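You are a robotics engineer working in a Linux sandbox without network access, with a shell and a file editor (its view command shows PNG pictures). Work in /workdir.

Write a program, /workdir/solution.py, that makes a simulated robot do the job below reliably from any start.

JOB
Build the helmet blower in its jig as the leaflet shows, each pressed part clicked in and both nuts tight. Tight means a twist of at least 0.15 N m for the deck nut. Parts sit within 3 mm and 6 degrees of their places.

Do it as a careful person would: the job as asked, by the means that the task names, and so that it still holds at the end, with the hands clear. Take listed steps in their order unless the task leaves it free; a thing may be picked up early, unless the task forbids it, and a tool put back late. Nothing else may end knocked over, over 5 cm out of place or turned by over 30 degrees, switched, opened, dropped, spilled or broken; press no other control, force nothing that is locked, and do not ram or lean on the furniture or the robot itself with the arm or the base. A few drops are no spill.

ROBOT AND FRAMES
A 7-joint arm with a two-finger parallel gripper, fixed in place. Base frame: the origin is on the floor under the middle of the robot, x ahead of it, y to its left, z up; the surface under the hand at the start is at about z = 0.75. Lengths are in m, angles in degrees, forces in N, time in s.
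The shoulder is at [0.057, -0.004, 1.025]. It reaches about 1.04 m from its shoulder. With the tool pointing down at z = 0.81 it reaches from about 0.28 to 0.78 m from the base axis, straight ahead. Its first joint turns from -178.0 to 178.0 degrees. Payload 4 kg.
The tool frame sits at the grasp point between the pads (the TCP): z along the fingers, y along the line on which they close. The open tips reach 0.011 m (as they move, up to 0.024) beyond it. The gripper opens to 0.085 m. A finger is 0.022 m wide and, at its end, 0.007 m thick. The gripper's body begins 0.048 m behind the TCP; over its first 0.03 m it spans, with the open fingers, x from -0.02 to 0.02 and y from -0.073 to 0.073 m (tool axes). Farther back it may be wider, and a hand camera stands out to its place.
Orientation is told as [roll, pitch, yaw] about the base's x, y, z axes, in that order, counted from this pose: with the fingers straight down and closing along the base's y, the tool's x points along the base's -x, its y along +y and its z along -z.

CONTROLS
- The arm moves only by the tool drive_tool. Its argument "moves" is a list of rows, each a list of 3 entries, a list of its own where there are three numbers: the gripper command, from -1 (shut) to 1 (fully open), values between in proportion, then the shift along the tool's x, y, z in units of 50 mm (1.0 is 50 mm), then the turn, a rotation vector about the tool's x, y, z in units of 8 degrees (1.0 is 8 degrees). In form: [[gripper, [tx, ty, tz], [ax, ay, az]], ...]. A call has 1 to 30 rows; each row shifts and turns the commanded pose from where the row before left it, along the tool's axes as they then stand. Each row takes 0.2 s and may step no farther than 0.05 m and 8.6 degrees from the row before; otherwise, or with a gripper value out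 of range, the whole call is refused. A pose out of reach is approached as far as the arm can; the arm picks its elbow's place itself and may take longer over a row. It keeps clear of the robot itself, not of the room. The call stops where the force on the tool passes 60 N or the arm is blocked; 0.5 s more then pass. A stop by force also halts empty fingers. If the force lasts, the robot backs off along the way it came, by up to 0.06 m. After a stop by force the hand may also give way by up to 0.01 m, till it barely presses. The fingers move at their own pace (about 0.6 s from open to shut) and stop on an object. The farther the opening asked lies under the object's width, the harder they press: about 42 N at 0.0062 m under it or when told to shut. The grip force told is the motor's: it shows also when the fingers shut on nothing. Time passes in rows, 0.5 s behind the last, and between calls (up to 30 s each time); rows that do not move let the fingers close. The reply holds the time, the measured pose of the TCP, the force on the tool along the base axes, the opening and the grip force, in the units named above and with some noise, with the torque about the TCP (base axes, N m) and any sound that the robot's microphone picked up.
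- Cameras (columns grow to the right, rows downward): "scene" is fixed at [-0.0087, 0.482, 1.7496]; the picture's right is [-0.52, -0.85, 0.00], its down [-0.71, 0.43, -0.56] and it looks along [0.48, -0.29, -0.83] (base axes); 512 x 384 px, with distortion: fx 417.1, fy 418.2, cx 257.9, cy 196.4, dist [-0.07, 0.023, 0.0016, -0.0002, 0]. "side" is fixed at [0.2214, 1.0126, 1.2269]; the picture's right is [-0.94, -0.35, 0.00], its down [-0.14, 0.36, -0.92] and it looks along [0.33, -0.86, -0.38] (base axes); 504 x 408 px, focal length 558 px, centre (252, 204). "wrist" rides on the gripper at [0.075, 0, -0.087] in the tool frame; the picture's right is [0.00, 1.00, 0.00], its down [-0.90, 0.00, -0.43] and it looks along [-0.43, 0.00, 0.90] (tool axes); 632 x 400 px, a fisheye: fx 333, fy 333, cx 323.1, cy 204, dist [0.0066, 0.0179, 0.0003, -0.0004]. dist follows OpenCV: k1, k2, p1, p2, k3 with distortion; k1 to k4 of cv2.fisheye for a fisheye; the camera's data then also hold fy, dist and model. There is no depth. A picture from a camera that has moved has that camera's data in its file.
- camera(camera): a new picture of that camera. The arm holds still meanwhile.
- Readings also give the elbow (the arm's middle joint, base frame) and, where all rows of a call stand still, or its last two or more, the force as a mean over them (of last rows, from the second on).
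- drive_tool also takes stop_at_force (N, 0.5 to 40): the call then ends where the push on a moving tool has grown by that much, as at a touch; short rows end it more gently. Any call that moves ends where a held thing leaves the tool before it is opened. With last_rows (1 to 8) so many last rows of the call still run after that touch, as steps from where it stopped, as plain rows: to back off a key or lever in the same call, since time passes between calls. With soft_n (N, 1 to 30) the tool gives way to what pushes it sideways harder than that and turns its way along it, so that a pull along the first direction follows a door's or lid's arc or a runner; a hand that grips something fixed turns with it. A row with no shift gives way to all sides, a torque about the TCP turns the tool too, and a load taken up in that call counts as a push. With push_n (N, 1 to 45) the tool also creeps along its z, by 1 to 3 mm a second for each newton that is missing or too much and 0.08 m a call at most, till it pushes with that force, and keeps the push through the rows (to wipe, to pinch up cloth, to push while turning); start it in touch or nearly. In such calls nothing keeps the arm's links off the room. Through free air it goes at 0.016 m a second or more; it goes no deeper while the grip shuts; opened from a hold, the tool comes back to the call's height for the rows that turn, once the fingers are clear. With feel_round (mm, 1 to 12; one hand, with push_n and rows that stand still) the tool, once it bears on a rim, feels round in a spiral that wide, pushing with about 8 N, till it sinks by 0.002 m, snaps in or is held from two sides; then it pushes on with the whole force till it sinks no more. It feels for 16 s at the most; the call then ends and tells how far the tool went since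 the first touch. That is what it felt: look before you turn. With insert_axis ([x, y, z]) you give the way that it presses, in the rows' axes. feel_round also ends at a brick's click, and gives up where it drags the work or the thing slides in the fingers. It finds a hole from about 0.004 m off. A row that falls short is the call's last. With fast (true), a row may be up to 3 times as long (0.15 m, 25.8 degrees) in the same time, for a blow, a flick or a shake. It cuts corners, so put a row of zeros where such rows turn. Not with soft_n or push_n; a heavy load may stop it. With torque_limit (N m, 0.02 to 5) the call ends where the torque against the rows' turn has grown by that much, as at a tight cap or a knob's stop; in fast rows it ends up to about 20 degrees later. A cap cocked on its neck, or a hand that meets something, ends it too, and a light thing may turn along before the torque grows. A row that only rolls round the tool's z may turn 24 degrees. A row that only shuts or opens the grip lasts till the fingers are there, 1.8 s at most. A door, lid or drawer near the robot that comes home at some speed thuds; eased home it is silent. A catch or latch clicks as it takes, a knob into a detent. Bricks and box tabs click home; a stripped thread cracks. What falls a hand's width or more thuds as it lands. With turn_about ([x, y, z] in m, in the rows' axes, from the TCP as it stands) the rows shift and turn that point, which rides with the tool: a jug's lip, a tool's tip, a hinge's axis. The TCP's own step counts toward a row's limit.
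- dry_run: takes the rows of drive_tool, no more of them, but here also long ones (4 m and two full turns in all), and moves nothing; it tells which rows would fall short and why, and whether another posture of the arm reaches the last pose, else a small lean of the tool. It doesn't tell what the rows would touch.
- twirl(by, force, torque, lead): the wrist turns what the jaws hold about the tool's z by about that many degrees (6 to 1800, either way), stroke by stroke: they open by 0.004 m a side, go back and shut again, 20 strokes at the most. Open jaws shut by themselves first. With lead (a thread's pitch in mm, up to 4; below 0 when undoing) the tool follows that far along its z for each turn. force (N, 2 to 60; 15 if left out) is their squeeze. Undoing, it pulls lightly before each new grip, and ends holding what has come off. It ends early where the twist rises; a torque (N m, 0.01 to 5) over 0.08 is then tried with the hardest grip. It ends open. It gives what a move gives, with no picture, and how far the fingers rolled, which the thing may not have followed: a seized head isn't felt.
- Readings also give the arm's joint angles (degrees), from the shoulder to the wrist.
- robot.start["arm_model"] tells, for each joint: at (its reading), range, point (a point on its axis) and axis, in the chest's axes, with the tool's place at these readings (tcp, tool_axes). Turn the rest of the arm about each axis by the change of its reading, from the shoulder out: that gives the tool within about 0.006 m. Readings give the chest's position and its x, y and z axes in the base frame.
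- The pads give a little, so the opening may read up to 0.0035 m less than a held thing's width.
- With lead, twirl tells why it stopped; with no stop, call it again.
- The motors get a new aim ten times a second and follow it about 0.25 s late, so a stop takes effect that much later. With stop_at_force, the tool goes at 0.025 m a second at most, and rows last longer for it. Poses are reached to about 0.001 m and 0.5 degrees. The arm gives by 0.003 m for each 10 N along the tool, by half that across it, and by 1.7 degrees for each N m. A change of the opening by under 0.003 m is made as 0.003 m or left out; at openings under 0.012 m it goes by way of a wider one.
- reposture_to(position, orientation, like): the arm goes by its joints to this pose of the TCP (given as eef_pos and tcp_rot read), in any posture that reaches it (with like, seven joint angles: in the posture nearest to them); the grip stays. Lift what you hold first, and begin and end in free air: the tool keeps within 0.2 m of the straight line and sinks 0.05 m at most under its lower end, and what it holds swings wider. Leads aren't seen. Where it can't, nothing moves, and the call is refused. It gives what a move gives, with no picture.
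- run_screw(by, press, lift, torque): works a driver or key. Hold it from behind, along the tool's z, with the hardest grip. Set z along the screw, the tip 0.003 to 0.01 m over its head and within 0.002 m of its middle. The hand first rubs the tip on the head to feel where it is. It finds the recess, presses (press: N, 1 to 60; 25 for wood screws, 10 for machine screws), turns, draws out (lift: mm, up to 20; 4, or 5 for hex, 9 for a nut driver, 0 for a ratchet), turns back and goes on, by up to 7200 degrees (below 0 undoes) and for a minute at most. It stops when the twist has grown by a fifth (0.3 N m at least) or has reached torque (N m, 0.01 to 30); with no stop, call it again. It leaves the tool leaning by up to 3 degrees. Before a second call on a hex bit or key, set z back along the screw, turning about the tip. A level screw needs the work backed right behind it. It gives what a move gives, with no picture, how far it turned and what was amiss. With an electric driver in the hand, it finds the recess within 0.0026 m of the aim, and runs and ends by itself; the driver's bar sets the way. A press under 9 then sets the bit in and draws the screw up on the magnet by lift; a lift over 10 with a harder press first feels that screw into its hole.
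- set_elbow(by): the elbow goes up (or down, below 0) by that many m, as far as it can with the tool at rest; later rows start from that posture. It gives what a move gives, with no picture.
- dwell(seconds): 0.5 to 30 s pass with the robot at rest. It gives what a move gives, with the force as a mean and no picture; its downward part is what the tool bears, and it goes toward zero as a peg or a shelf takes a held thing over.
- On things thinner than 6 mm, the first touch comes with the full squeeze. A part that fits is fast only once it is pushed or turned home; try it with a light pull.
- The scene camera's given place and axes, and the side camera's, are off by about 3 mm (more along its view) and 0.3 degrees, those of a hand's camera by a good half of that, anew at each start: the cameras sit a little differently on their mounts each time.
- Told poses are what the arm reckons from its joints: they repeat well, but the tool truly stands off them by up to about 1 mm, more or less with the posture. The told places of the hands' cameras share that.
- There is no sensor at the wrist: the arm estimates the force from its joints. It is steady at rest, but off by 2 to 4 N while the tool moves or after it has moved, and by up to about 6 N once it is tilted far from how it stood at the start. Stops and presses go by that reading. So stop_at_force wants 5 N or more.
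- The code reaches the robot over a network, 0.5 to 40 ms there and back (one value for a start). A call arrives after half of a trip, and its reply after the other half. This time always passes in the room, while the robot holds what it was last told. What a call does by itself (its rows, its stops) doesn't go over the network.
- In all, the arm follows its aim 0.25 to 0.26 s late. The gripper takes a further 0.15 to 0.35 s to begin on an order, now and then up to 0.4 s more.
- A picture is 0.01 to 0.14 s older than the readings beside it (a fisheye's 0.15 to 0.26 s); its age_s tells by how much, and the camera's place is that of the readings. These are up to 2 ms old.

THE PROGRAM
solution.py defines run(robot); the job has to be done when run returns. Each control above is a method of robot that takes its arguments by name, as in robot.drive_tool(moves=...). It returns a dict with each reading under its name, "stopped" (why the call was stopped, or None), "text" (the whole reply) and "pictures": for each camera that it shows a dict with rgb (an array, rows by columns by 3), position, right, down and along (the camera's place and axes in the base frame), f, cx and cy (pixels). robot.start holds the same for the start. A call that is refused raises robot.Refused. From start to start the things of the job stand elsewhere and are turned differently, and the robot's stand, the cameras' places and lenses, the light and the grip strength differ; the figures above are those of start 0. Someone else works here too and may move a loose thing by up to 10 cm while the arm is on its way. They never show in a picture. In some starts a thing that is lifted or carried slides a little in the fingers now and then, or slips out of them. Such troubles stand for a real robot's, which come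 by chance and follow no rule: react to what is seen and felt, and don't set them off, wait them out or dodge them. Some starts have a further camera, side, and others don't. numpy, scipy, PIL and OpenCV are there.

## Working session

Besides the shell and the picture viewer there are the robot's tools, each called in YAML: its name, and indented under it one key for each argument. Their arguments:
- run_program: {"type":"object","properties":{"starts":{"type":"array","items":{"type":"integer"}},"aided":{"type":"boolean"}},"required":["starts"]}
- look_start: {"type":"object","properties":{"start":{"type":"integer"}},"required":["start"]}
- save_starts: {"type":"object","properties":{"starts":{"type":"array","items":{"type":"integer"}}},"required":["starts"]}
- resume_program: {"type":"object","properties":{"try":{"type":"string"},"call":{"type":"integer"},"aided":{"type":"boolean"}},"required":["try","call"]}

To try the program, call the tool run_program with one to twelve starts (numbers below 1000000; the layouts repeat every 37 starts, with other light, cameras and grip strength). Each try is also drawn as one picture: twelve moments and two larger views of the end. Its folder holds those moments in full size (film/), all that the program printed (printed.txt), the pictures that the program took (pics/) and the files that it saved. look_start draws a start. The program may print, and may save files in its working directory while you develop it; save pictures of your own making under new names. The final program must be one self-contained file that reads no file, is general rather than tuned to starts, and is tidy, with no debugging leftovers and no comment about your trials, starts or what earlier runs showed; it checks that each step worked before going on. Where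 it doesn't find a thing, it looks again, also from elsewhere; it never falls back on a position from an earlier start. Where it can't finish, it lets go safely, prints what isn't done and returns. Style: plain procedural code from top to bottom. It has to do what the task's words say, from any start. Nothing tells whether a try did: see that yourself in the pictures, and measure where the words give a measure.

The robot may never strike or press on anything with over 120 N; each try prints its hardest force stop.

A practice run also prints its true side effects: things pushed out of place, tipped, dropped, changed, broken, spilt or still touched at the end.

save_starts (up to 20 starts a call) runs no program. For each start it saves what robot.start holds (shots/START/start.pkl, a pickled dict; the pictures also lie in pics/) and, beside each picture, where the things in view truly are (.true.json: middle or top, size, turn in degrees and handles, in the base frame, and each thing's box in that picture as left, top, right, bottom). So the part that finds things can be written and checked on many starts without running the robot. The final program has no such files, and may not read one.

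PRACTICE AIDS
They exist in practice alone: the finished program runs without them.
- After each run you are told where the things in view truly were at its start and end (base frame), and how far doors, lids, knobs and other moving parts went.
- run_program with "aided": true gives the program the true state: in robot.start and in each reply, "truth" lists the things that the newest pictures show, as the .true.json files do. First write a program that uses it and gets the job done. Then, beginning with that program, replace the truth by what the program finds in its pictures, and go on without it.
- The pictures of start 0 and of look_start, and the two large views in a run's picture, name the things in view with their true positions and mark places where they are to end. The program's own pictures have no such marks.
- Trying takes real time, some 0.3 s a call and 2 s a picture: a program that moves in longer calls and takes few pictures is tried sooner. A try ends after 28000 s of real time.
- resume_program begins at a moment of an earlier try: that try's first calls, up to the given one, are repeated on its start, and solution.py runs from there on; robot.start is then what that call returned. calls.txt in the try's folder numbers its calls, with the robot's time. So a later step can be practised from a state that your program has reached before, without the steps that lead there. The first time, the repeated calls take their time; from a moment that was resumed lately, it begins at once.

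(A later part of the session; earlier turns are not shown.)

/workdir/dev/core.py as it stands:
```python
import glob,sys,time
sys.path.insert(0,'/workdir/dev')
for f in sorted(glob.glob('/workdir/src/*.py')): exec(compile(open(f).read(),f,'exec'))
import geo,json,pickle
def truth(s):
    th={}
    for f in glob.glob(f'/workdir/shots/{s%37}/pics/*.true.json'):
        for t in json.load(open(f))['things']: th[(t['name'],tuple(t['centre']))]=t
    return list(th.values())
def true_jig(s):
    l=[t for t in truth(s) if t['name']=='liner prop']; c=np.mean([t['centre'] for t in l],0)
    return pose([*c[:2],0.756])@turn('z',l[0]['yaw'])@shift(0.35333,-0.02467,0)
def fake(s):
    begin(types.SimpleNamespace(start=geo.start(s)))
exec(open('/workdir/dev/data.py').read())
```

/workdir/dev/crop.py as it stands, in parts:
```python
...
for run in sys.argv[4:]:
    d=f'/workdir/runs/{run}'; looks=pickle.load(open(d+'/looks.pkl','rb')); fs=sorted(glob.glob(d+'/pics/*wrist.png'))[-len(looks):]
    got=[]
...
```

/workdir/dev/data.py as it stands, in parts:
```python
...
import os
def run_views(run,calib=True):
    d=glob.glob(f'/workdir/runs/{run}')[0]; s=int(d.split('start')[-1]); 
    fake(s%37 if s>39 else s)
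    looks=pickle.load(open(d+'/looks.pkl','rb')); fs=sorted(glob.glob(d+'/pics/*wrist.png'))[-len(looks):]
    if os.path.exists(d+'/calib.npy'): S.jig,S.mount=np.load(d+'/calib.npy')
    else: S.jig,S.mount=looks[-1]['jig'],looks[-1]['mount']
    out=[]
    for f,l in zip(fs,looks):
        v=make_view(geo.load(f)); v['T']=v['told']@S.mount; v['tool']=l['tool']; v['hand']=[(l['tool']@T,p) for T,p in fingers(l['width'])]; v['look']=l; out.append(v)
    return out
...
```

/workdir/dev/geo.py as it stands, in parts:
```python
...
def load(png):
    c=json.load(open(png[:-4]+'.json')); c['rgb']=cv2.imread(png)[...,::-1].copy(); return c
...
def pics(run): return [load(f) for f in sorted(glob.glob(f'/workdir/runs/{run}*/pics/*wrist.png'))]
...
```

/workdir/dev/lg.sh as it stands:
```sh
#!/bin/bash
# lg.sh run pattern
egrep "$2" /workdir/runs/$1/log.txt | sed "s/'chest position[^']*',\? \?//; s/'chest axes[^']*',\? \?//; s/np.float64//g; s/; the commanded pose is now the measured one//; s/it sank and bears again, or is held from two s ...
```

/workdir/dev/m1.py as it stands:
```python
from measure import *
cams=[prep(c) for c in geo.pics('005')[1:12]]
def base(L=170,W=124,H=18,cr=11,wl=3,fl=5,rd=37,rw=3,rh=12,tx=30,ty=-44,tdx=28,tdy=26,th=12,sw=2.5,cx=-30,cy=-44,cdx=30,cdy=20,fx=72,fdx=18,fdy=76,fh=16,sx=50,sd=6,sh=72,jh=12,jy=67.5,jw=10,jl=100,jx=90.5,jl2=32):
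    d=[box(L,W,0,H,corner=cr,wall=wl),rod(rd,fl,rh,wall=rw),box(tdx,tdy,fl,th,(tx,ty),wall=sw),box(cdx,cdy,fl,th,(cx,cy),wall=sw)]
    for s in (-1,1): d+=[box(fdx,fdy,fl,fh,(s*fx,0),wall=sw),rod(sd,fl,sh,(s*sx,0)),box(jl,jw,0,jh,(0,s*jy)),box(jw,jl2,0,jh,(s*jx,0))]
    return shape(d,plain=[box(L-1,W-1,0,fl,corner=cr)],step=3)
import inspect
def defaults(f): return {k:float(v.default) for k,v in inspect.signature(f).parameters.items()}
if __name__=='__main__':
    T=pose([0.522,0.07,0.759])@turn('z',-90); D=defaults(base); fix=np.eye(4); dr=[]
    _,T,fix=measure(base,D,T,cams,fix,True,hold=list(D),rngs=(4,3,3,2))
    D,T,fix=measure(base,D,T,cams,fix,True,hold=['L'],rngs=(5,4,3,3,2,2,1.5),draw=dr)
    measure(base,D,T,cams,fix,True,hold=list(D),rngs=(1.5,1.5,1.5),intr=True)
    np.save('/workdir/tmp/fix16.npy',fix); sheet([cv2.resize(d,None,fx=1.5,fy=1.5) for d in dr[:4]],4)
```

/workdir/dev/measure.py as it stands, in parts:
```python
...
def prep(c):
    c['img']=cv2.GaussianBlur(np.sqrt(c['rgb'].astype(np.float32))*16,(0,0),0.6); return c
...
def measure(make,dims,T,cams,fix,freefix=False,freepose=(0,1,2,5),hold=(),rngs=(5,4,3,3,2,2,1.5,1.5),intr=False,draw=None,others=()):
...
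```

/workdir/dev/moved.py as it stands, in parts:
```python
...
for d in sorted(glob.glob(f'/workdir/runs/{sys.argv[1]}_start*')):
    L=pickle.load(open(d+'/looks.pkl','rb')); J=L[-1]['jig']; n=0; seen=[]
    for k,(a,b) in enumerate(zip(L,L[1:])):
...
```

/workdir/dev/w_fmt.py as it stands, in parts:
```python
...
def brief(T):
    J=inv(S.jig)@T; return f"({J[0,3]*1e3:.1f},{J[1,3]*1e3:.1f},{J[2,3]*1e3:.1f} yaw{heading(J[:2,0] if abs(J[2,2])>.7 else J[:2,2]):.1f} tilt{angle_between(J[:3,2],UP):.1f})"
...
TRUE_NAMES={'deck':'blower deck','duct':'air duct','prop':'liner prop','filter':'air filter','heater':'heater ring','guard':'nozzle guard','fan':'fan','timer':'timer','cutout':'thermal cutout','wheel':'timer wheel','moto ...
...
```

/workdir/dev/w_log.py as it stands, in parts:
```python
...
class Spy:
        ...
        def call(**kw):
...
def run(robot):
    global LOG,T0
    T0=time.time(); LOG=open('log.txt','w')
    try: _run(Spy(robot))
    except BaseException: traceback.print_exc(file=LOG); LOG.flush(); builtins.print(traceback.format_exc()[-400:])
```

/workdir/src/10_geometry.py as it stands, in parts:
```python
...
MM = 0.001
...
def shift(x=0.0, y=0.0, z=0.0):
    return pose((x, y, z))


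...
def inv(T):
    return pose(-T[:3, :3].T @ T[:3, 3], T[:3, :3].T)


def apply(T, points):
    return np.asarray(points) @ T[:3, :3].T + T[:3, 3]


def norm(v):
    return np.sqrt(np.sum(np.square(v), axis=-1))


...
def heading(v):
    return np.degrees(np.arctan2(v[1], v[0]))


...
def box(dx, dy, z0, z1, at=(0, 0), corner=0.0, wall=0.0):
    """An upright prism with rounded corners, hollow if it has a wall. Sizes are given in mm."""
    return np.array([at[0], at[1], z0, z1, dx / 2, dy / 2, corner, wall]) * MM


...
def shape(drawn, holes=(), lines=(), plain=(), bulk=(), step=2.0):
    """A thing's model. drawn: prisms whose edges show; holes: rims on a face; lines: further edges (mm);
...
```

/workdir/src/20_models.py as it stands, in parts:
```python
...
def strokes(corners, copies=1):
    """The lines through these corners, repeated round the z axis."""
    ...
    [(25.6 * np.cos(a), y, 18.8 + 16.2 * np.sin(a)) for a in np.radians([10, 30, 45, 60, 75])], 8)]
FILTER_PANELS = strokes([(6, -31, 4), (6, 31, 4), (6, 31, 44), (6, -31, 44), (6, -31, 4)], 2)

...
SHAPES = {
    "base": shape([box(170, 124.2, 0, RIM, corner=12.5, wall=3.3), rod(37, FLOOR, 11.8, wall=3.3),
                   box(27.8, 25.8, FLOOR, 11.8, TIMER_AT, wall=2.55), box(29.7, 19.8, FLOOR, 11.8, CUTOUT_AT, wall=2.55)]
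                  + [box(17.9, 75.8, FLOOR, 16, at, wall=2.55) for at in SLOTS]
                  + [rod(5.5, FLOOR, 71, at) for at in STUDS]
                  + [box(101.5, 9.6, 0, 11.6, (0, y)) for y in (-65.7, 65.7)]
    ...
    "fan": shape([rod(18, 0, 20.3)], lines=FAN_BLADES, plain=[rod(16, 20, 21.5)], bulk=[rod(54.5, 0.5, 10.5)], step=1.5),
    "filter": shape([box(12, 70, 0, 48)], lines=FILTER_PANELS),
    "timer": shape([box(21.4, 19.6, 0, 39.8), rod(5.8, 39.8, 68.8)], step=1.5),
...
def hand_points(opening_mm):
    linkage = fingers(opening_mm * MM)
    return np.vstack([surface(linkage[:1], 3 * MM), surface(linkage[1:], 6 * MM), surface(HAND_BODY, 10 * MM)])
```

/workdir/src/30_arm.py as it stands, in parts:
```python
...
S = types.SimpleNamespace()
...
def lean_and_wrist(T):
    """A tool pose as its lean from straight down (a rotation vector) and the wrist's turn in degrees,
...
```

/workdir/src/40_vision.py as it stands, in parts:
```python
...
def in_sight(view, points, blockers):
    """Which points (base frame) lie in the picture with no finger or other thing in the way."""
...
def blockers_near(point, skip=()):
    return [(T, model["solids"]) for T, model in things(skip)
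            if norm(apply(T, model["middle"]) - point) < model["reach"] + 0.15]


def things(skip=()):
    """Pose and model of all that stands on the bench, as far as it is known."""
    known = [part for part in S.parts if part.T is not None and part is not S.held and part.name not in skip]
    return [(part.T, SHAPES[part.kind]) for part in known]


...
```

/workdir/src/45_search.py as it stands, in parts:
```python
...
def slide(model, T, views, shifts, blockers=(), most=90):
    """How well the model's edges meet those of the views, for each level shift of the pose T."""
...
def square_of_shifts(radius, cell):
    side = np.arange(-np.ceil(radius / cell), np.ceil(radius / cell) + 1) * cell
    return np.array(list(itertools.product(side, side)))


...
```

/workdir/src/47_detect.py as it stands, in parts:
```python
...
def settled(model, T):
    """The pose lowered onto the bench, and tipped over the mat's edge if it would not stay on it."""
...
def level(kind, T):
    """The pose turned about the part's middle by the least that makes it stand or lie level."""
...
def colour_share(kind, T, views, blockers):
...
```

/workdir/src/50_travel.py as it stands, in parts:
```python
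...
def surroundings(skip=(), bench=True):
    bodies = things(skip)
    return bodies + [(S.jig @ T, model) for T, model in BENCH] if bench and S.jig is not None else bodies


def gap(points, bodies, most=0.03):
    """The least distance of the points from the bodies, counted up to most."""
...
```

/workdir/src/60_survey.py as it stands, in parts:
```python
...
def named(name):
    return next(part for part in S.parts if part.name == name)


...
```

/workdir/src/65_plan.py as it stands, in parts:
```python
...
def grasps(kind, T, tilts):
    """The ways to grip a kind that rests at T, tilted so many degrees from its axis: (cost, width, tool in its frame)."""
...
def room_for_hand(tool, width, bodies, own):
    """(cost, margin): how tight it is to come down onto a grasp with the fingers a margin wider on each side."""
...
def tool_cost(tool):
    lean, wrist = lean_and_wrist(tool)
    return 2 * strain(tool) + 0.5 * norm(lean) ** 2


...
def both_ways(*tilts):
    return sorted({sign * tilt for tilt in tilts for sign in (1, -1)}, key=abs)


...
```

View /workdir/tmp/a.png

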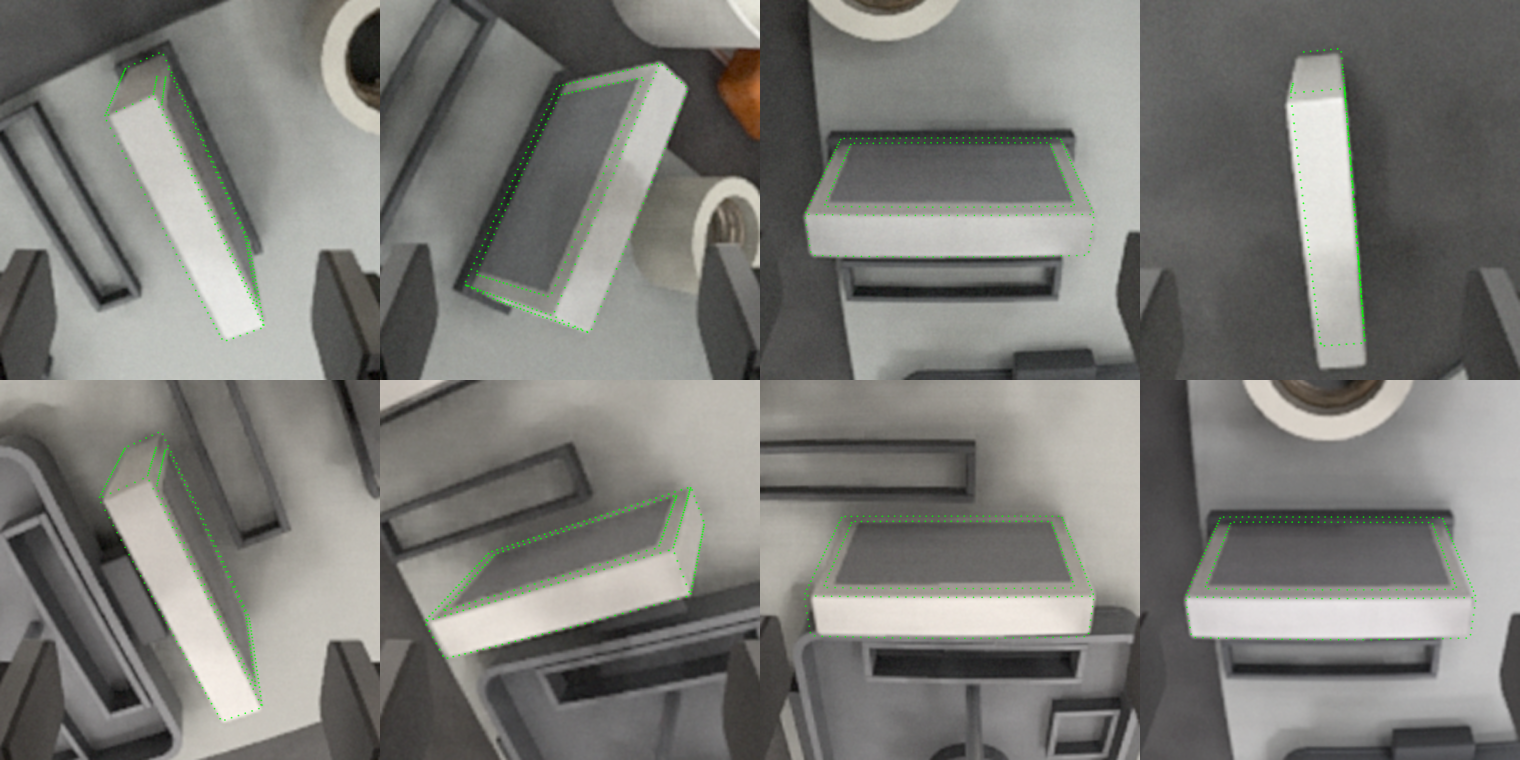

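```bash
cd /workdir && cat dev/measure.py dev/t6.py; cat dev/m3.py
```

```text
# dev tool: joint fit of model dimensions, poses and the hand camera's mount
import sys; sys.path.insert(0,'/workdir/dev')
exec(open('/workdir/src/10_geometry.py').read())
import geo
def camT(c): return pose(c['position'],geo.axes(c).T)
def proj(c,q,k=(0,0,0)):
    r=np.hypot(q[...,0],q[...,1])+1e-12; t=np.arctan2(r,q[...,2]); d=c['dist']; t2=t*t
    s=(c['f']+k[0])*t*(1+t2*(d[0]+t2*(d[1]+t2*(d[2]+t2*d[3]))))/r
    return np.stack([q[...,0]*s+c['cx']+k[1],q[...,1]*s+c['cy']+k[2]],-1)
def prep(c):
    c['img']=cv2.GaussianBlur(np.sqrt(c['rgb'].astype(np.float32))*16,(0,0),0.6); return c
def free(uv):
    u,v=uv[:,0],uv[:,1]; a=np.abs(u-323)
    return (u>8)&(u<624)&(v>8)&(v<392)&~((v>250)&(a>100)&(a<175+(v-250)*1.1))&~((v>350)&(a>85))
def search(c,uv,n,rng):
    s=np.arange(-rng-1,rng+1.01,0.5); t=np.c_[-n[:,1],n[:,0]]
    prof=0
    for o in (-1,0,1):
        m=(uv[:,None]+s[None,:,None]*n[:,None]+o*t[:,None]).astype(np.float32)
        prof=prof+cv2.remap(c['img'],m[...,0],m[...,1],cv2.INTER_CUBIC)/3
    g=norm(prof[:,2:]-prof[:,:-2]); s=s[1:-1]
    pk=(g[:,1:-1]>=g[:,:-2])&(g[:,1:-1]>g[:,2:]); gg=g[:,1:-1]
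    sc=pk*gg/(gg+6)*np.exp(-0.5*(s[1:-1]/(rng*0.7))**2); k=sc.argmax(1); i=np.arange(len(k))
    a,b,d=g[i,k],g[i,k+1],g[i,k+2]
    off=s[k+1]+0.25*(a-d)/np.minimum(a-2*b+d,-1e-6)
    return off,(sc[i,k]>0)*b**2/(b**2+36)
def measure(make,dims,T,cams,fix,freefix=False,freepose=(0,1,2,5),hold=(),rngs=(5,4,3,3,2,2,1.5,1.5),intr=False,draw=None,others=()):
    dims=dict(dims); names=[n for n in dims if n not in hold]; fix=fix.copy(); K=np.zeros(3)
    for rng in rngs:
        M=make(**dims); Ms=[make(**{**dims,n:dims[n]+0.02}) for n in names]; A=[];B=[];W=[];shown=[]
        for c in cams:
            C=camT(c)@fix; rel=inv(C)@T; eye=inv(rel)[:3,3]
            P,Tn=visible_edges(M,eye); uv=proj(c,apply(rel,P),K); ok=free(uv)
            for To,Mo in others: ok&=~hidden(Mo['solids'],apply(inv(To)@T,P),apply(inv(To),C[:3,3]),0.0005)
            P,Tn,uv=P[ok],Tn[ok],uv[ok]
            if len(P)<5: shown.append(uv); continue
            t=unit(proj(c,apply(rel,P+Tn*1e-4),K)-uv); n=np.c_[-t[:,1],t[:,0]]
            off,w=search(c,uv,n,rng); J=[]
            d=lambda q,k=K:((proj(c,q,k)-uv)*n).sum(1)
            for Mi in Ms:
                from scipy.spatial import cKDTree
                Pi,Ti=visible_edges(Mi,eye); dist,j=cKDTree(np.c_[Pi,Ti*1e-3]).query(np.c_[P,Tn*1e-3])
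                J.append(np.where(dist<6e-5,d(apply(rel,Pi[j])),0)/0.02)
            for k in freepose: J.append(d(apply(rel@twist(np.eye(6)[k]*(1e-5 if k<3 else 1e-4)),P))/0.01)
            if freefix:
                for k in range(6): J.append(d(apply(inv(twist(np.eye(6)[k]*(1e-5 if k<3 else 1e-4)))@rel,P))/0.01)
            if intr:
                for k in range(3): J.append(d(apply(rel,P),K+np.eye(3)[k]*0.01)/0.01)
            A.append(np.array(J).T); B.append(off); W.append(w); shown.append(uv)
        A=np.vstack(A);B=np.concatenate(B);W=np.concatenate(W); x=np.zeros(A.shape[1])
        for it in range(4):
            w=W/(1+((B-A@x)/(rng*0.3))**2); H=(A.T*w)@A+np.eye(len(x))*0.5; x=np.linalg.solve(H,(A.T*w)@B)
        for i,nm in enumerate(names): dims[nm]+=x[i]
        i=len(names); v=np.zeros(6); v[list(freepose)]=x[i:i+len(freepose)]; sc=np.r_[[1e-3]*3,[1e-2]*3]; T=T@twist(v*sc); i+=len(freepose)
        if freefix: fix=fix@twist(x[i:i+6]*sc); i+=6
        if intr: K+=x[i:i+3]
    sd=np.sqrt(np.diag(np.linalg.inv(H)))*0.5
    print('  '+' '.join(f'{n}={dims[n]:.2f}({sd[i]:.2f})' for i,n in enumerate(names)))
    print('  pose',np.round(T[:3,3]*1e3,2),np.round(Rotation.from_matrix(T[:3,:3]).as_euler('xyz',degrees=True),2),'rms %.2f'%np.sqrt((w*(B-A@x)**2).sum()/w.sum()),'n',len(B),'support %.2f'%(w.mean()))
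    if freefix: print('  fix',np.round(untwist(fix)*np.r_[[1e3]*3,[57.3]*3],2),K)
    if draw is not None:
        for c,uv in zip(cams,shown):
            if len(uv)<5: continue
            m=(uv.min(0)+uv.max(0))/2; h=max(np.ptp(uv,axis=0))/2+8; z=160/h
            im=cv2.warpAffine(c['rgb'][...,::-1],np.array([[z,0,160-z*m[0]],[0,z,160-z*m[1]]]),(320,320),flags=cv2.INTER_CUBIC)
            im=(255*(im/255.)**0.7).astype(np.uint8)
            for p in (uv-m)*z+160: cv2.circle(im,(int(p[0]*16),int(p[1]*16)),14,(0,255,0),-1,cv2.LINE_AA,4)
            draw.append(im)
    return dims,T,fix
def sheet(ims,cols=6,name='a'):
    ims=list(ims)
    while len(ims)%cols: ims.append(ims[0]*0)
    cv2.imwrite(f'/workdir/tmp/{name}.png',np.vstack([np.hstack(ims[i:i+cols]) for i in range(0,len(ims),cols)]))
exec(open('/workdir/dev/core.py').read()); exec(open('/workdir/dev/w_fmt.py').read())
for s in sys.argv[1:]:
    fake(int(s)); S.jig,S.mount=np.load(f'/workdir/runs/008_start{s}/calib.npy')
    new_part('base','base',S.jig,True); list_parts()
    for n,k,T in pickle.load(open(f'/workdir/tmp/parts{s}.pkl','rb'))[1:]:
        q=next(p for p in S.parts if p.kind==k and p.T is None); F=settled(SHAPES[k],level(k,T)); q.T=F if angle_between(F[2,:3],T[2,:3])<5 else T
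    print('start',s); t1=time.time()
    for p in S.parts[1:]:
        take_nearest(p)
        for i in range(4):
            t0=time.time(); was=brief(p.T); plan=next_move(p)
            if len(sys.argv)==2 or plan is None or not plan.home or plan.cost>4.5 or lean_and_wrist(plan.P@plan.G)[0].any() and norm(lean_and_wrist(plan.P@plan.G)[0])>.1: print(' ',p.name,was,describe(plan),f'{time.time()-t0:.1f}s')
            if plan is None: break
            p.T=plan.P; p.parked=True
            if plan.home: break
        p.T=seat_of(p); p.fixed=True
    print(f'  {time.time()-t1:.0f}s')
from measure import *
from m1 import defaults
all_=[prep(c) for c in geo.pics('004')]; fix=np.load('../tmp/fix16.npy'); dr=[]
def mkfan(sg):
  def fan(d=18,h=21.5,r=27,y=3,z0=1,z1=12,dt=16.5):
    lines=[]
    for k in range(7):
        T=turn('z',360/7*k); c=[apply(T,p) for p in ((9,-sg*y,z0),(r,-sg*y,z0),(r,sg*y,z1),(9,sg*y,z1))]
        lines+=[(c[0],c[1]),(c[1],c[2]),(c[2],c[3])]
    return shape([rod(d,13,h-1)],lines=lines,plain=[rod(d-.5,0,13)],step=1.5)
  return fan
def guard(d=56.6,z0=5,z1=18.5,w=7.1,r=25,top=34,t=1.5):
    lines=[]
    for k in range(8):
        T=turn('z',45*k)
        for s in (-1,1):
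            c=[apply(T,(r*np.cos(a),s*t,z1+(top-z1)*np.sin(a))) for a in np.radians([10,30,45,60,75])]; lines+=list(zip(c,c[1:]))
    return shape([rod(d,z0,z1,wall=w)],lines=lines,step=1.5)
def wheel(d=22.8,h=11.5,dt=20,ht=14): return shape([rod(d,0,h)],holes=[rod(dt,0,ht)],plain=[rod(19.5,11,13.8)],step=1.2)
def prop(d=13,h=72,hd=17.6,h1=76,h2=80.5,dt=10,ht=85): return shape([rod(d,0,h),rod(hd,h1,h2)],holes=[rod(dt,0,ht)],plain=[rod(9.5,72,84)],step=1.5)
z=0.7567
for f,p,yaw,idx in [(mkfan(sg),(.479,-.146),y,[8,9,10,11,16,17]) for sg in (1,-1) for y in (-90,-90+25)]+[(guard,(.561,-.335),-90,[9,11,12,13,19,18]),(wheel,(.462,-.347),-90,[10,11,12,13,18,19]),(prop,(.529,.405),-90,[20,21,23,24,25])]:
    print(f.__name__); T=pose([*p,z])@turn('z',yaw); d=[]
    measure(f,defaults(f),T,[all_[i] for i in idx],fix,freepose=(0,1,5),rngs=(6,5,4,3,3,2,2,1.5),draw=d,hold=('dt',) if 'fan' in f.__name__ else ()); dr+=[d[1],d[-1]]
sheet(dr,5)
```

```bash
cd /workdir && dev/lg.sh 011_start40 "." 200 | awk '/CHECKPOINT left nut/{f=1} f' | egrep "plan|inspect|put"; for s in 38 39 40 41 42 43 45 46 47 49 50 67; do dev/lg.sh 011_start$s " plan " 200 | sed 's/^\[[^]]*\] plan //; s/ to(.*//; s/ tipz[0-9.]*//; s/wrist.*//' | egrep -v "HOME c[01]" | tr '\n' ';' | cut -c1-700; echo; done
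```

```text
[376 687s 1885r] inspect left nut [(0.66)] (-451.3,56.2,-5.9 yaw-0.1 tilt1.5) moved [0.9 -0.9 1.1 -4.3 -3.3 -0.0] T(-0.4,1.2,0.1 z[0.75, 0.762] tilt0 yaw-141.0)
[376 687s 1890r] plan left nut None
[381 702s 1914r] inspect prop 4 [(0.6)] (-390.2,58.8,-0.3 yaw0.0 tilt0.2) moved [-0.7 0.4 0.2 0.1 0.4 0.0] T(35.2,-34.2,0.3 z[0.756, 0.841] tilt0 yaw-135.0)
[381 702s 1915r] plan neighbour prop 4 park c3.4 w18 tipz68.6 m5/5 lean11/11 wrist-5/8 to(-360.0,-170.0,-6.0 yaw24.9 tilt0.0)
[392 720s 1947r] put [-0.0 0.0 -0.1 0.2 0.0 -0.1] [-0.3, -0.9, 1.3] None
[399 732s 1966r] inspect left nut [(0.71)] (-451.2,55.9,-6.2 yaw-0.1 tilt1.0) moved [0.1 -0.3 -0.3 -1.8 0.5 -0.0] T(-0.6,1.1,-0.2 z[0.75, 0.762] tilt0 yaw-141.0)
[399 732s 1970r] plan left nut None
[404 747s 1989r] inspect prop 2 [(0.61)] (-389.3,9.2,-0.9 yaw-0.0 tilt0.8) moved [0.9 0.6 -1.4 0.8 -0.8 0.0] T(-0.4,0.8,-0.4 z[0.756, 0.841] tilt0 yaw-135.0)
[404 747s 1991r] plan neighbour prop 2 park c3.5 w18 tipz73.9 m5/5 lean1/0 wrist37/-2 to(-240.0,-170.0,-6.0 yaw-40.1 tilt0.0)
[415 760s 2019r] put [0.4 0.2 1.1 -0.1 0.0 -0.1] [-0.1, -1.4, -0.4] None
[422 772s 2037r] inspect left nut [(0.65)] (-451.0,55.8,-5.8 yaw-0.1 tilt0.6) moved [0.2 -0.1 0.4 0.2 0.3 0.0] T(-0.8,1.0,0.2 z[0.75, 0.762] tilt0 yaw-141.0)
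[422 772s 2042r] plan left nut None
motor park c3.8 w30 m5/5 lean0/0 ;motor park c2.9 w30 m5/5 lean35/55 ;fan HOME c2.6 w18 m5/5 lean0/0 ;timer park c3.9 w22 m5/5 lean16/69 ;right nut park c2.7 w22 m5/5 lean18/0 ;right nut HOME c2.3 w22 m5/5 lean0/0 ;


fan HOME c2.9 w18 m5/5 lean0/0 ;timer park c3.9 w22 m5/5 lean22/0 ;timer park c2.6 w22 m5/5 lean35/55 ;cutout park c4.8 w24 m5/5 lean21/69 ;right nut park c4.9 w22 m5/5 lean6/22 ;right nut HOME c2.4 w22 m5/5 lean0/0 ;left nut None;neighbour prop 4 park c3.4 w18 m5/5 lean11/11 ;left nut None;neighbour prop 2 park c3.5 w18 m5/5 lean1/0 ;left nut None;

motor park c3.6 w30 m5/5 lean28/62 ;fan HOME c2.6 w18 m5/5 lean0/0 ;timer park c4.7 w22 m5/5 lean28/69 ;cutout park c3.5 w24 m5/5 lean21/69 ;right nut HOME c2.4 w22 m5/5 lean0/0 ;right nut HOME c2.7 w22 m5/5 lean3/0 ;

fan HOME c2.6 w18 m5/5 lean0/0 ;timer park c3.0 w22 m5/5 lean42/48 ;cutout park c4.4 w24 m5/5 lean28/62 ;right nut HOME c2.4 w22 m5/5 lean0/0 ;right nut HOME c2.8 w22 m5/5 lean3/0 ;

motor park c3.6 w30 m5/5 lean21/69 ;fan HOME c2.6 w18 m5/5 lean0/0 ;timer park c2.8 w22 m5/5 lean27/55 ;cutout park c3.6 w24 m5/5 lean21/69 ;right nut HOME c2.4 w22 m5/5 lean0/0 ;

fan HOME c2.6 w18 m5/5 lean0/0 ;timer park c2.5 w22 m5/5 lean35/55 ;

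fan HOME c2.6 w18 m5/5 lean0/0 ;

fan HOME c2.9 w18 m5/5 lean0/0 ;left filter park c3.4 w70 m5/5 lean15/15 ;left filter park c3.4 w70 m5/5 lean21/69 ;timer park c2.5 w22 m5/5 lean42/48 ;cutout None;neighbour duct park c2.4 w57 m5/5 lean42/48 ;cutout park c2.6 w24 m5/5 lean15/15 ;cutout park c2.9 w24 m5/5 lean21/69 ;right nut HOME c3.7 w22 m5/5 lean13/11 ;

motor park c2.6 w30 m5/5 lean21/69 ;fan HOME c2.9 w18 m5/5 lean0/0 ;right nut HOME c2.4 w22 m5/5 lean0/0 ;left nut HOME c2.4 w22 m5/5 lean0/0 ;

fan HOME c2.6 w18 m5/5 lean0/0 ;timer park c3.2 w22 m5/5 lean24/15 ;timer park c2.6 w22 m5/5 lean35/55 ;cutout park c4.5 w24 m5/5 lean28/62 ;right nut HOME c2.9 w22 m5/5 lean1/0 ;left nut HOME c2.4 w22 m5/5 lean0/0 ;left nut HOME c2.4 w22 m5/5 lean0/0 ;left nut park c4.1 w22 m5/5 lean7/0 ;left nut HOME c2.9 w22 m5/5 lean0/0 ;left nut HOME c2.8 w22 m5/5 lean0/0 ;left nut park c4.4 w22 m5/5 lean3/11 ;left nut park c4.2 w22 m5/5 lean2/11 ;left nut park c4.4 w22 m5/5 lean8/11 ;left nut park c3.9 w22 m5/5 lean2/11 ;left nut HOME c3.0 w22 m5/5 lean7/11 ;left nut park c3.8 w22 m5/5 lean5/0 ;left nut park c3.6 w22 m5/5 lean8/0 ;

motor park c3.4 w30 m5/5 lean42/48 ;fan HOME c2.6 w18 m5/5 lean0/0 ;timer park c6.8 w6 m5/5 lean15/15 ;timer park c8.7 w6 m5/5 lean21/19 ;timer park c2.4 w20 m5/5 lean42/48 ;cutout park c1.9 w24 m5/5 lean0/0 ;cutout park c2.9 w24 m5/5 lean21/69 ;
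```

```bash
cd /workdir && cat >> dev/core.py <<'EOF'
def load_state(run,call):
    s=int(run.split('start')[-1]); fake(s if s<40 else s%37)
    vars(S).update(pickle.load(open(f'/workdir/runs/{run}/state{call}.pkl','rb')))
exec(open('/workdir/dev/w_fmt.py').read())
def log(*a): print(*a)
EOF
cat > tmp/t.py <<'EOF'
exec(open('/workdir/dev/core.py').read())
load_state('011_start40',371)
p=named('left nut'); p.T=S.jig@shift(-.4512,.056,-.006)
print('far',norm(p.T[:2,3]-S.shoulder[:2]),'az in jig',heading(apply(inv(S.jig),p.T[:3,3])-apply(inv(S.jig),S.shoulder)))
for q in S.parts:
    if not q.fixed: print(q.name,brief(q.T))
bodies=surroundings([p.name]); n=0; res=[]
for cost,w,G in grasps('nut',p.T,both_ways(0,11,22,33)):
    tool=p.T@G; c=tool_cost(tool)
    if np.isfinite(c):
        pts=apply(tool,hand_points(22)); gs=[gap(pts,[b],0.01)*1e3 for b in bodies]
        res.append((min(gs),int(np.argmin(gs))-len(bodies),cost,c,np.degrees(norm(lean_and_wrist(tool)[0])),lean_and_wrist(tool)[1],room_for_hand(tool,w,bodies,(p.T,SHAPES['nut']))))
print(len(res))
for r in sorted(res,key=lambda r:-r[0])[:12]: print(np.round(r[:6],1),r[6])
EOF
python3 tmp/t.py
```

```text
far 0.7546046600193163 az in jig 129.24642700489548
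left nut (-451.2,56.0,-6.0 yaw0.0 tilt0.0)
timer wheel (435.7,-53.9,0.4 yaw-0.0 tilt1.2)
heater ring (239.4,39.7,0.2 yaw0.0 tilt0.5)
duct (319.7,39.6,0.2 yaw0.0 tilt0.1)
guard (440.9,51.6,-0.5 yaw13.1 tilt12.6)
prop 1 (-335.0,58.8,-1.3 yaw-0.0 tilt0.3)
prop 2 (-390.2,8.6,0.5 yaw-0.0 tilt0.3)
prop 3 (-335.4,8.9,0.4 yaw0.0 tilt0.3)
prop 4 (-389.5,58.4,-0.4 yaw0.0 tilt0.3)
731
[ 0.8 -4.   3.   0.1 22.  51.2] (inf, None)
[ 0.5 -4.   1.9  0.1 22.  51.1] (inf, None)
[ 0.4 -4.   1.9  1.6 11.  50.9] (inf, None)
[   0.4   -4.     1.9    2.6   11.  -129.1] (inf, None)
[ 0.4 -4.   2.9  1.6 11.  51. ] (inf, None)
[   0.4   -4.     2.9    2.5   11.  -129. ] (inf, None)
[-0.1 -4.   2.7  1.6 11.  51. ] (inf, None)
[-1.00e-01 -4.00e+00  2.70e+00  2.50e+00  1.10e+01 -1.29e+02] (inf, None)
[-0.1 -4.   2.8  0.1 22.  51.2] (inf, None)
[-0.2 -4.   1.9  1.6 11.  51. ] (inf, None)
[  -0.2   -4.     1.9    2.5   11.  -129. ] (inf, None)
[-0.3 -4.   2.   0.1 22.  51.2] (inf, None)
```

```bash
cd /workdir && cat > dev/pics.py <<'EOF'
# pics.py run cols scale call... : wrist pictures by call number
import sys,glob,pickle,cv2,numpy as np
d='/workdir/runs/'+sys.argv[1]; cols=int(sys.argv[2]); sc=float(sys.argv[3])
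L=pickle.load(open(d+'/looks.pkl','rb')); fs=sorted(glob.glob(d+'/pics/*wrist.png'))[-len(L):]; calls=np.array([l['call'] for l in L]); ims=[]
for c in sys.argv[4:]:
    k=int(np.abs(calls-int(c)).argmin()); im=cv2.resize((255*(cv2.imread(fs[k])/255.)**0.75).astype(np.uint8),None,fx=sc,fy=sc,interpolation=cv2.INTER_AREA)
    cv2.putText(im,str(calls[k]),(4,16),0,0.6,(0,255,255),2); ims.append(im)
while len(ims)%cols: ims.append(ims[0]*0)
cv2.imwrite('/workdir/tmp/a.png',np.vstack([np.hstack(ims[i:i+cols]) for i in range(0,len(ims),cols)]))
EOF
python3 dev/pics.py 011_start40 3 0.7 383 387 390 397 413 420; sed -n '386,396p' runs/011_start40/calls_full.txt | cut -c1-200
```

```text
386 drive_tool {'moves': 3} 712.0 [0.7676, -0.119, 0.8491] [-0.1, 10.9, 165.2] [-0.8, -1.4, -0.4] [0.01, -0.46, 0.2] 0.0176 26.2 [-11.4, 58.7, -6.2, 48.4, 7.1, 62.2, -8.7] | mean force: [-0.72, -1.0, 
387 camera {'camera': 'wrist'}  | taken
388 drive_tool {'moves': 3} 713.1 [0.7677, -0.1191, 0.8688] [-0.1, 10.9, 165.2] [-1.5, -1.2, -1.7] [0.02, -0.43, -0.02] 0.0176 25.8 [-11.4, 57.7, -6.2, 46.8, 6.9, 64.8, -8.5] | 
389 drive_tool {'moves': 15} 716.8 [0.5837, 0.0196, 0.8581] [-0.2, 10.9, -169.9] [0.6, -2.2, -1.1] [0.19, -0.13, 0.21] 0.0176 26.6 [-8.3, 34.9, -13.8, 98.2, 10.3, 37.3, 0.1] | mean force: [0.37, -2.03
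390 camera {'camera': 'wrist'}  | taken
391 drive_tool {'moves': 1} 717.9 [0.584, 0.0204, 0.8498] [-0.2, 10.9, -169.9] [-0.5, -1.8, 0.5] [0.05, -0.36, 0.19] 0.0176 26.4 [-7.9, 35.7, -13.5, 98.6, 10.5, 36.0, -0.3] | 
392 drive_tool {'moves': 5, 'stop_at_force': 7} 719.5 [0.584, 0.0203, 0.8432] [-0.2, 11.0, -169.9] [-0.3, -0.9, 1.3] [-0.11, -0.51, 0.26] 0.0176 26.7 [-7.8, 36.3, -13.2, 99.0, 10.7, 35.0, -0.3] | 
393 drive_tool {'moves': 3} 721.0 [0.5842, 0.0205, 0.842] [0.3, 10.8, -169.8] [-1.3, -1.0, -0.3] [-0.13, -0.41, 0.21] 0.0272 0.0 [-7.1, 36.4, -12.7, 99.0, 11.1, 35.0, -0.9] | mean force: [-1.12, -0.88
394 drive_tool {'moves': 5} 722.5 [0.5839, 0.0202, 0.871] [0.3, 10.8, -169.8] [-0.4, -1.6, -2.0] [0.1, -0.31, 0.14] 0.0272 0.1 [-7.7, 33.7, -13.6, 97.4, 10.2, 39.3, -0.1] | mean force: [-0.85, -1.41, 
395 drive_tool {'moves': 3} 724.0 [0.5839, 0.0202, 0.871] [0.3, 10.8, -169.8] [-0.4, -1.6, -2.0] [0.1, -0.32, 0.15] 0.0603 0.1 [-7.7, 33.7, -13.6, 97.4, 10.2, 39.3, -0.1] | mean force: [-0.39, -1.61, 
396 drive_tool {'moves': 11} 727.1 [0.7916, -0.0725, 0.8106] [-0.1, 13.9, 174.5] [-1.8, -1.6, -1.1] [-0.01, -0.46, 0.19] 0.0603 0.2 [-8.8, 61.7, -8.0, 50.2, 8.5, 54.6, -3.8] | mean force: [-1.11, -1.0
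```

View /workdir/tmp/a.png

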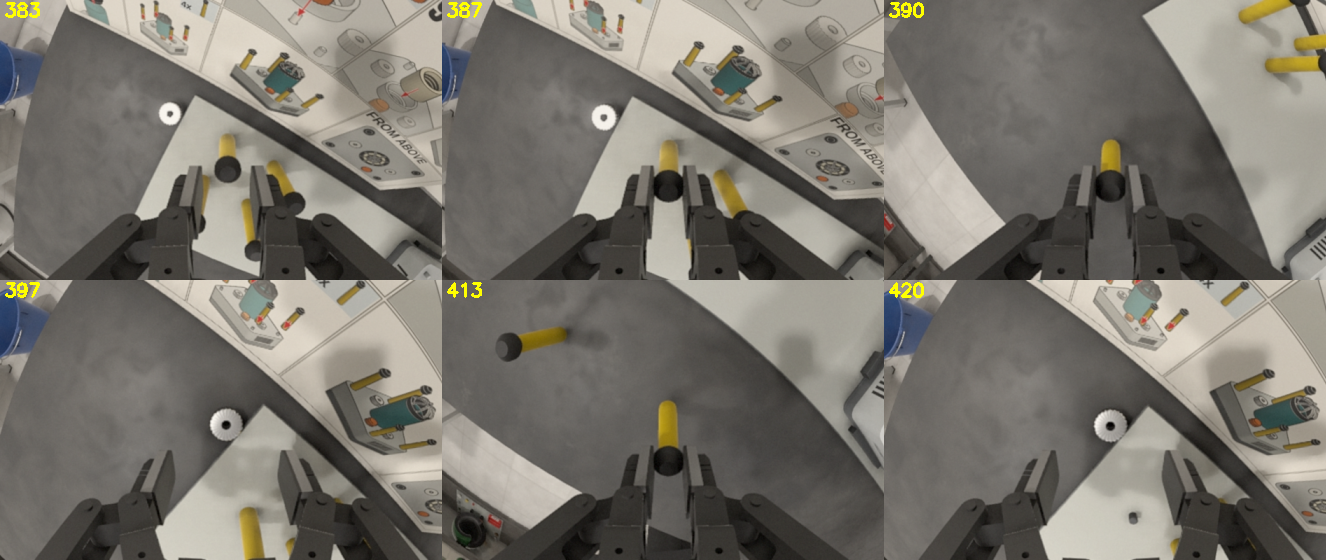

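```bash
cd /workdir && cat > tmp/t.py <<'EOF'
exec(open('/workdir/dev/core.py').read())
import measure as M
def filt(t=12,l=70,h=48,pl=31,p0=4,p1=44): return shape([box(t,l,0,h)],lines=strokes([(t/2,-pl,p0),(t/2,pl,p0),(t/2,pl,p1),(t/2,-pl,p1),(t/2,-pl,p0)],2))
for run,calls,name in (('011_start41',(137,139,141),'right filter'),('011_start41',(180,182,184),'right filter'),('011_start67',(208,210,212),'left filter')):
    V=run_views(run); cs=[v['look']['call'] for v in V]; vs=[V[int(np.abs(np.array(cs)-c).argmin())] for c in calls]
    T=next(p for p in vs[-1]['look']['parts'] if p['name']==name)['T']; T=settled(SHAPES['filter'],level('filter',T))
    cams=[M.prep({**v,'position':v['position']}) for v in vs]
    M.measure(filt,dict(t=12,l=70,h=48,pl=31,p0=4,p1=44),T,cams,S.mount)
EOF
python3 tmp/t.py
```

```text
  t=11.67(0.04) l=69.43(0.06) h=46.01(0.14) pl=29.94(0.04) p0=3.77(0.17) p1=39.70(0.15)
  pose [ 529.06 -192.17  758.76] [ -0.    -0.   -88.78] rms 0.34 n 820 support 0.54
  t=11.88(0.03) l=69.55(0.06) h=47.43(0.12) pl=30.08(0.04) p0=4.46(0.16) p1=40.95(0.13)
  pose [ 289.19 -438.08  750.81] [  0.     0.   -69.53] rms 0.33 n 785 support 0.60
  t=11.95(0.03) l=69.61(0.06) h=47.42(0.12) pl=30.06(0.05) p0=5.36(0.16) p1=41.25(0.13)
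  pose [591.13 -51.02 751.53] [  0.     0.   -15.35] rms 0.32 n 801 support 0.55
```

```bash
cd /workdir && cat > tmp/pres.py <<'EOF'
exec(open('/workdir/dev/core.py').read())
import collections
rng=np.random.default_rng(0); out=[]
for run in sys.argv[1:]:
    V=run_views(run)
    for v in V[20:75]:
        l=v['look']; S.parts=[types.SimpleNamespace(**p) for p in l['parts']]; S.held=l['held'] and named(l['held']); 
        if S.held is not None: continue
        for p in S.parts:
            if p.fixed or p.T is None or p is S.held: continue
            m=SHAPES[p.kind]; c=apply(p.T,m['middle']); far=norm(c-v['T'][:3,3])
            ts=[t for t in l['truth'] if t['name']==TRUE_NAMES[p.kind]]
            if far>0.33 or (p.kind!='prop' and (not ts or min(norm(c-t['centre']) for t in ts)>0.006)): continue
            for absent in (0,1):
                T=p.T
                if absent:
                    a=rng.uniform(0,6.3); T=shift(0.07*np.cos(a),0.07*np.sin(a))@T
                    if gap(apply(T,m['skin']),things())<0.003 or abs(apply(inv(S.jig),T[:3,3])[1])>0.1: continue
                bl=blockers_near(T[:3,3],[p.name]); pts=apply(T,m['skin'][::5]); vis=in_sight(v,pts,bl).mean()
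                if vis<0.85: continue
                sc=slide(m,T,[v],square_of_shifts(2*MM,1*MM),bl).max(); col=colour_share(p.kind,T,[v],bl)
                out.append((p.kind,absent,sc,col,far))
pickle.dump(out,open(f'/workdir/tmp/pres_{sys.argv[1]}.pkl','wb'))
EOF
nproc; for s in 38 40 41 42 43 47 49 50; do python3 tmp/pres.py 011_start$s & done; wait; python3 - <<'EOF'
import pickle,glob,numpy as np
o=[x for f in glob.glob('/workdir/tmp/pres_*.pkl') for x in pickle.load(open(f,'rb'))]
for k in sorted({x[0] for x in o}):
    for ab in (0,1):
        a=np.array([x[2:] for x in o if x[0]==k and x[1]==ab])
        if len(a): print(k,ab,len(a),'score',np.round(np.percentile(a[:,0],[0,2,10,50,90,100]),2),'col',np.round(np.percentile(a[:,1],[0,10,50,90,100]),2))
EOF
```

```text
Shell command timed out.
Tool interaction exceeded 880.0 seconds.
```

```bash

```

```text
(no output)
```

```bash
pkill -f pres.py; nproc; free -m; ls /workdir/tmp/pres_* 2>/dev/null; cat /sys/fs/cgroup/memory.max /sys/fs/cgroup/cpu.max 2>/dev/null
```

```text
2
               total        used        free      shared  buff/cache   available
Mem:            3984         256        3818          13          67        3728
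Swap:              0           0           0
```

```bash
cd /workdir && python3 - <<'EOF'
import re
p='/workdir/src/20_models.py'; s=open(p).read()
s=s.replace("strokes([(6, -31, 4), (6, 31, 4), (6, 31, 44), (6, -31, 44), (6, -31, 4)], 2)","strokes([(6.2, -30, 6), (6.2, 30, 6), (6.2, 30, 42), (6.2, -30, 42), (6.2, -30, 6)], 2)")
s=s.replace('shape([box(12, 70, 0, 48)], lines=FILTER_PANELS)','shape([box(11.8, 69.5, 0, 47.7)], lines=FILTER_PANELS)')
open(p,'w').write(s)
p='/workdir/dev/data.py'; s=open(p).read()
s=s.replace("def run_views(run,calib=True):","def run_views(run,keep=lambda k,l:True):").replace("    for f,l in zip(fs,looks):\n","    for k,(f,l) in enumerate(zip(fs,looks)):\n        if not keep(k,l): continue\n")
open(p,'w').write(s)
p='/workdir/tmp/pres.py'; s=open(p).read()
s=s.replace("V=run_views(run)","V=run_views(run,lambda k,l:18<k<70 and not l['held'] and k%2)").replace("V[20:75]","V")
open(p,'w').write(s)
EOF
(timeout 400 python3 tmp/pres.py 011_start38 011_start40 011_start41 011_start42 &  timeout 400 python3 tmp/pres.py 011_start43 011_start47 011_start49 011_start50; wait); python3 - <<'EOF'
import pickle,glob,numpy as np
o=[x for f in glob.glob('/workdir/tmp/pres_*.pkl') for x in pickle.load(open(f,'rb'))]
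for k in sorted({x[0] for x in o}):
    for ab in (0,1):
        a=np.array([x[2:] for x in o if x[0]==k and x[1]==ab])
        if len(a): print(k,ab,len(a),'score',np.round(np.percentile(a[:,0],[0,2,10,50,90,100]),2),'col',np.round(np.percentile(a[:,1],[0,10,50,90,100]),2))
EOF
```

```text
cutout 0 51 score [0.65 0.69 0.71 0.75 0.78 0.82] col [0.96 0.99 1.   1.   1.  ]
cutout 1 15 score [0.02 0.02 0.02 0.07 0.26 0.33] col [0. 0. 0. 0. 0.]
deck 0 2 score [0.74 0.74 0.74 0.74 0.74 0.74] col [1. 1. 1. 1. 1.]
duct 0 11 score [0.75 0.75 0.75 0.77 0.81 0.81] col [0.47 0.48 0.77 0.92 0.97]
duct 1 2 score [0.09 0.1  0.12 0.25 0.37 0.41] col [0.   0.   0.01 0.02 0.02]
fan 0 26 score [0.63 0.63 0.63 0.67 0.71 0.72] col [1. 1. 1. 1. 1.]
fan 1 4 score [0.04 0.05 0.07 0.14 0.16 0.17] col [1. 1. 1. 1. 1.]
filter 0 82 score [0.53 0.62 0.66 0.72 0.79 0.84] col [1. 1. 1. 1. 1.]
filter 1 15 score [0.06 0.06 0.07 0.14 0.49 0.65] col [1. 1. 1. 1. 1.]
guard 0 10 score [0.59 0.59 0.61 0.63 0.67 0.68] col [1. 1. 1. 1. 1.]
guard 1 6 score [0.05 0.05 0.06 0.09 0.11 0.12] col [0.92 0.96 1.   1.   1.  ]
heater 0 30 score [0.66 0.67 0.69 0.73 0.78 0.79] col [0.83 0.86 0.95 1.   1.  ]
heater 1 8 score [0.03 0.03 0.03 0.12 0.23 0.3 ] col [0.95 0.96 1.   1.   1.  ]
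motor 0 20 score [0.49 0.49 0.5  0.68 0.75 0.76] col [1. 1. 1. 1. 1.]
motor 1 2 score [0.1  0.1  0.1  0.11 0.11 0.11] col [1. 1. 1. 1. 1.]
nut 0 9 score [0.62 0.62 0.62 0.68 0.76 0.78] col [1. 1. 1. 1. 1.]
nut 1 7 score [0.06 0.06 0.06 0.08 0.12 0.14] col [1. 1. 1. 1. 1.]
prop 0 13 score [0.67 0.67 0.68 0.73 0.75 0.77] col [0.4  0.47 0.53 0.6  0.6 ]
prop 1 7 score [0.04 0.04 0.04 0.08 0.22 0.22] col [0. 0. 0. 0. 0.]
timer 0 38 score [0.7  0.7  0.71 0.74 0.78 0.82] col [0.44 0.61 0.66 0.76 0.82]
timer 1 7 score [0.04 0.05 0.05 0.1  0.18 0.19] col [0. 0. 0. 0. 0.]
wheel 0 22 score [0.72 0.73 0.75 0.77 0.79 0.8 ] col [0.98 1.   1.   1.   1.  ]
wheel 1 13 score [0.01 0.02 0.03 0.05 0.18 0.19] col [0. 0. 0. 0. 0.]
```

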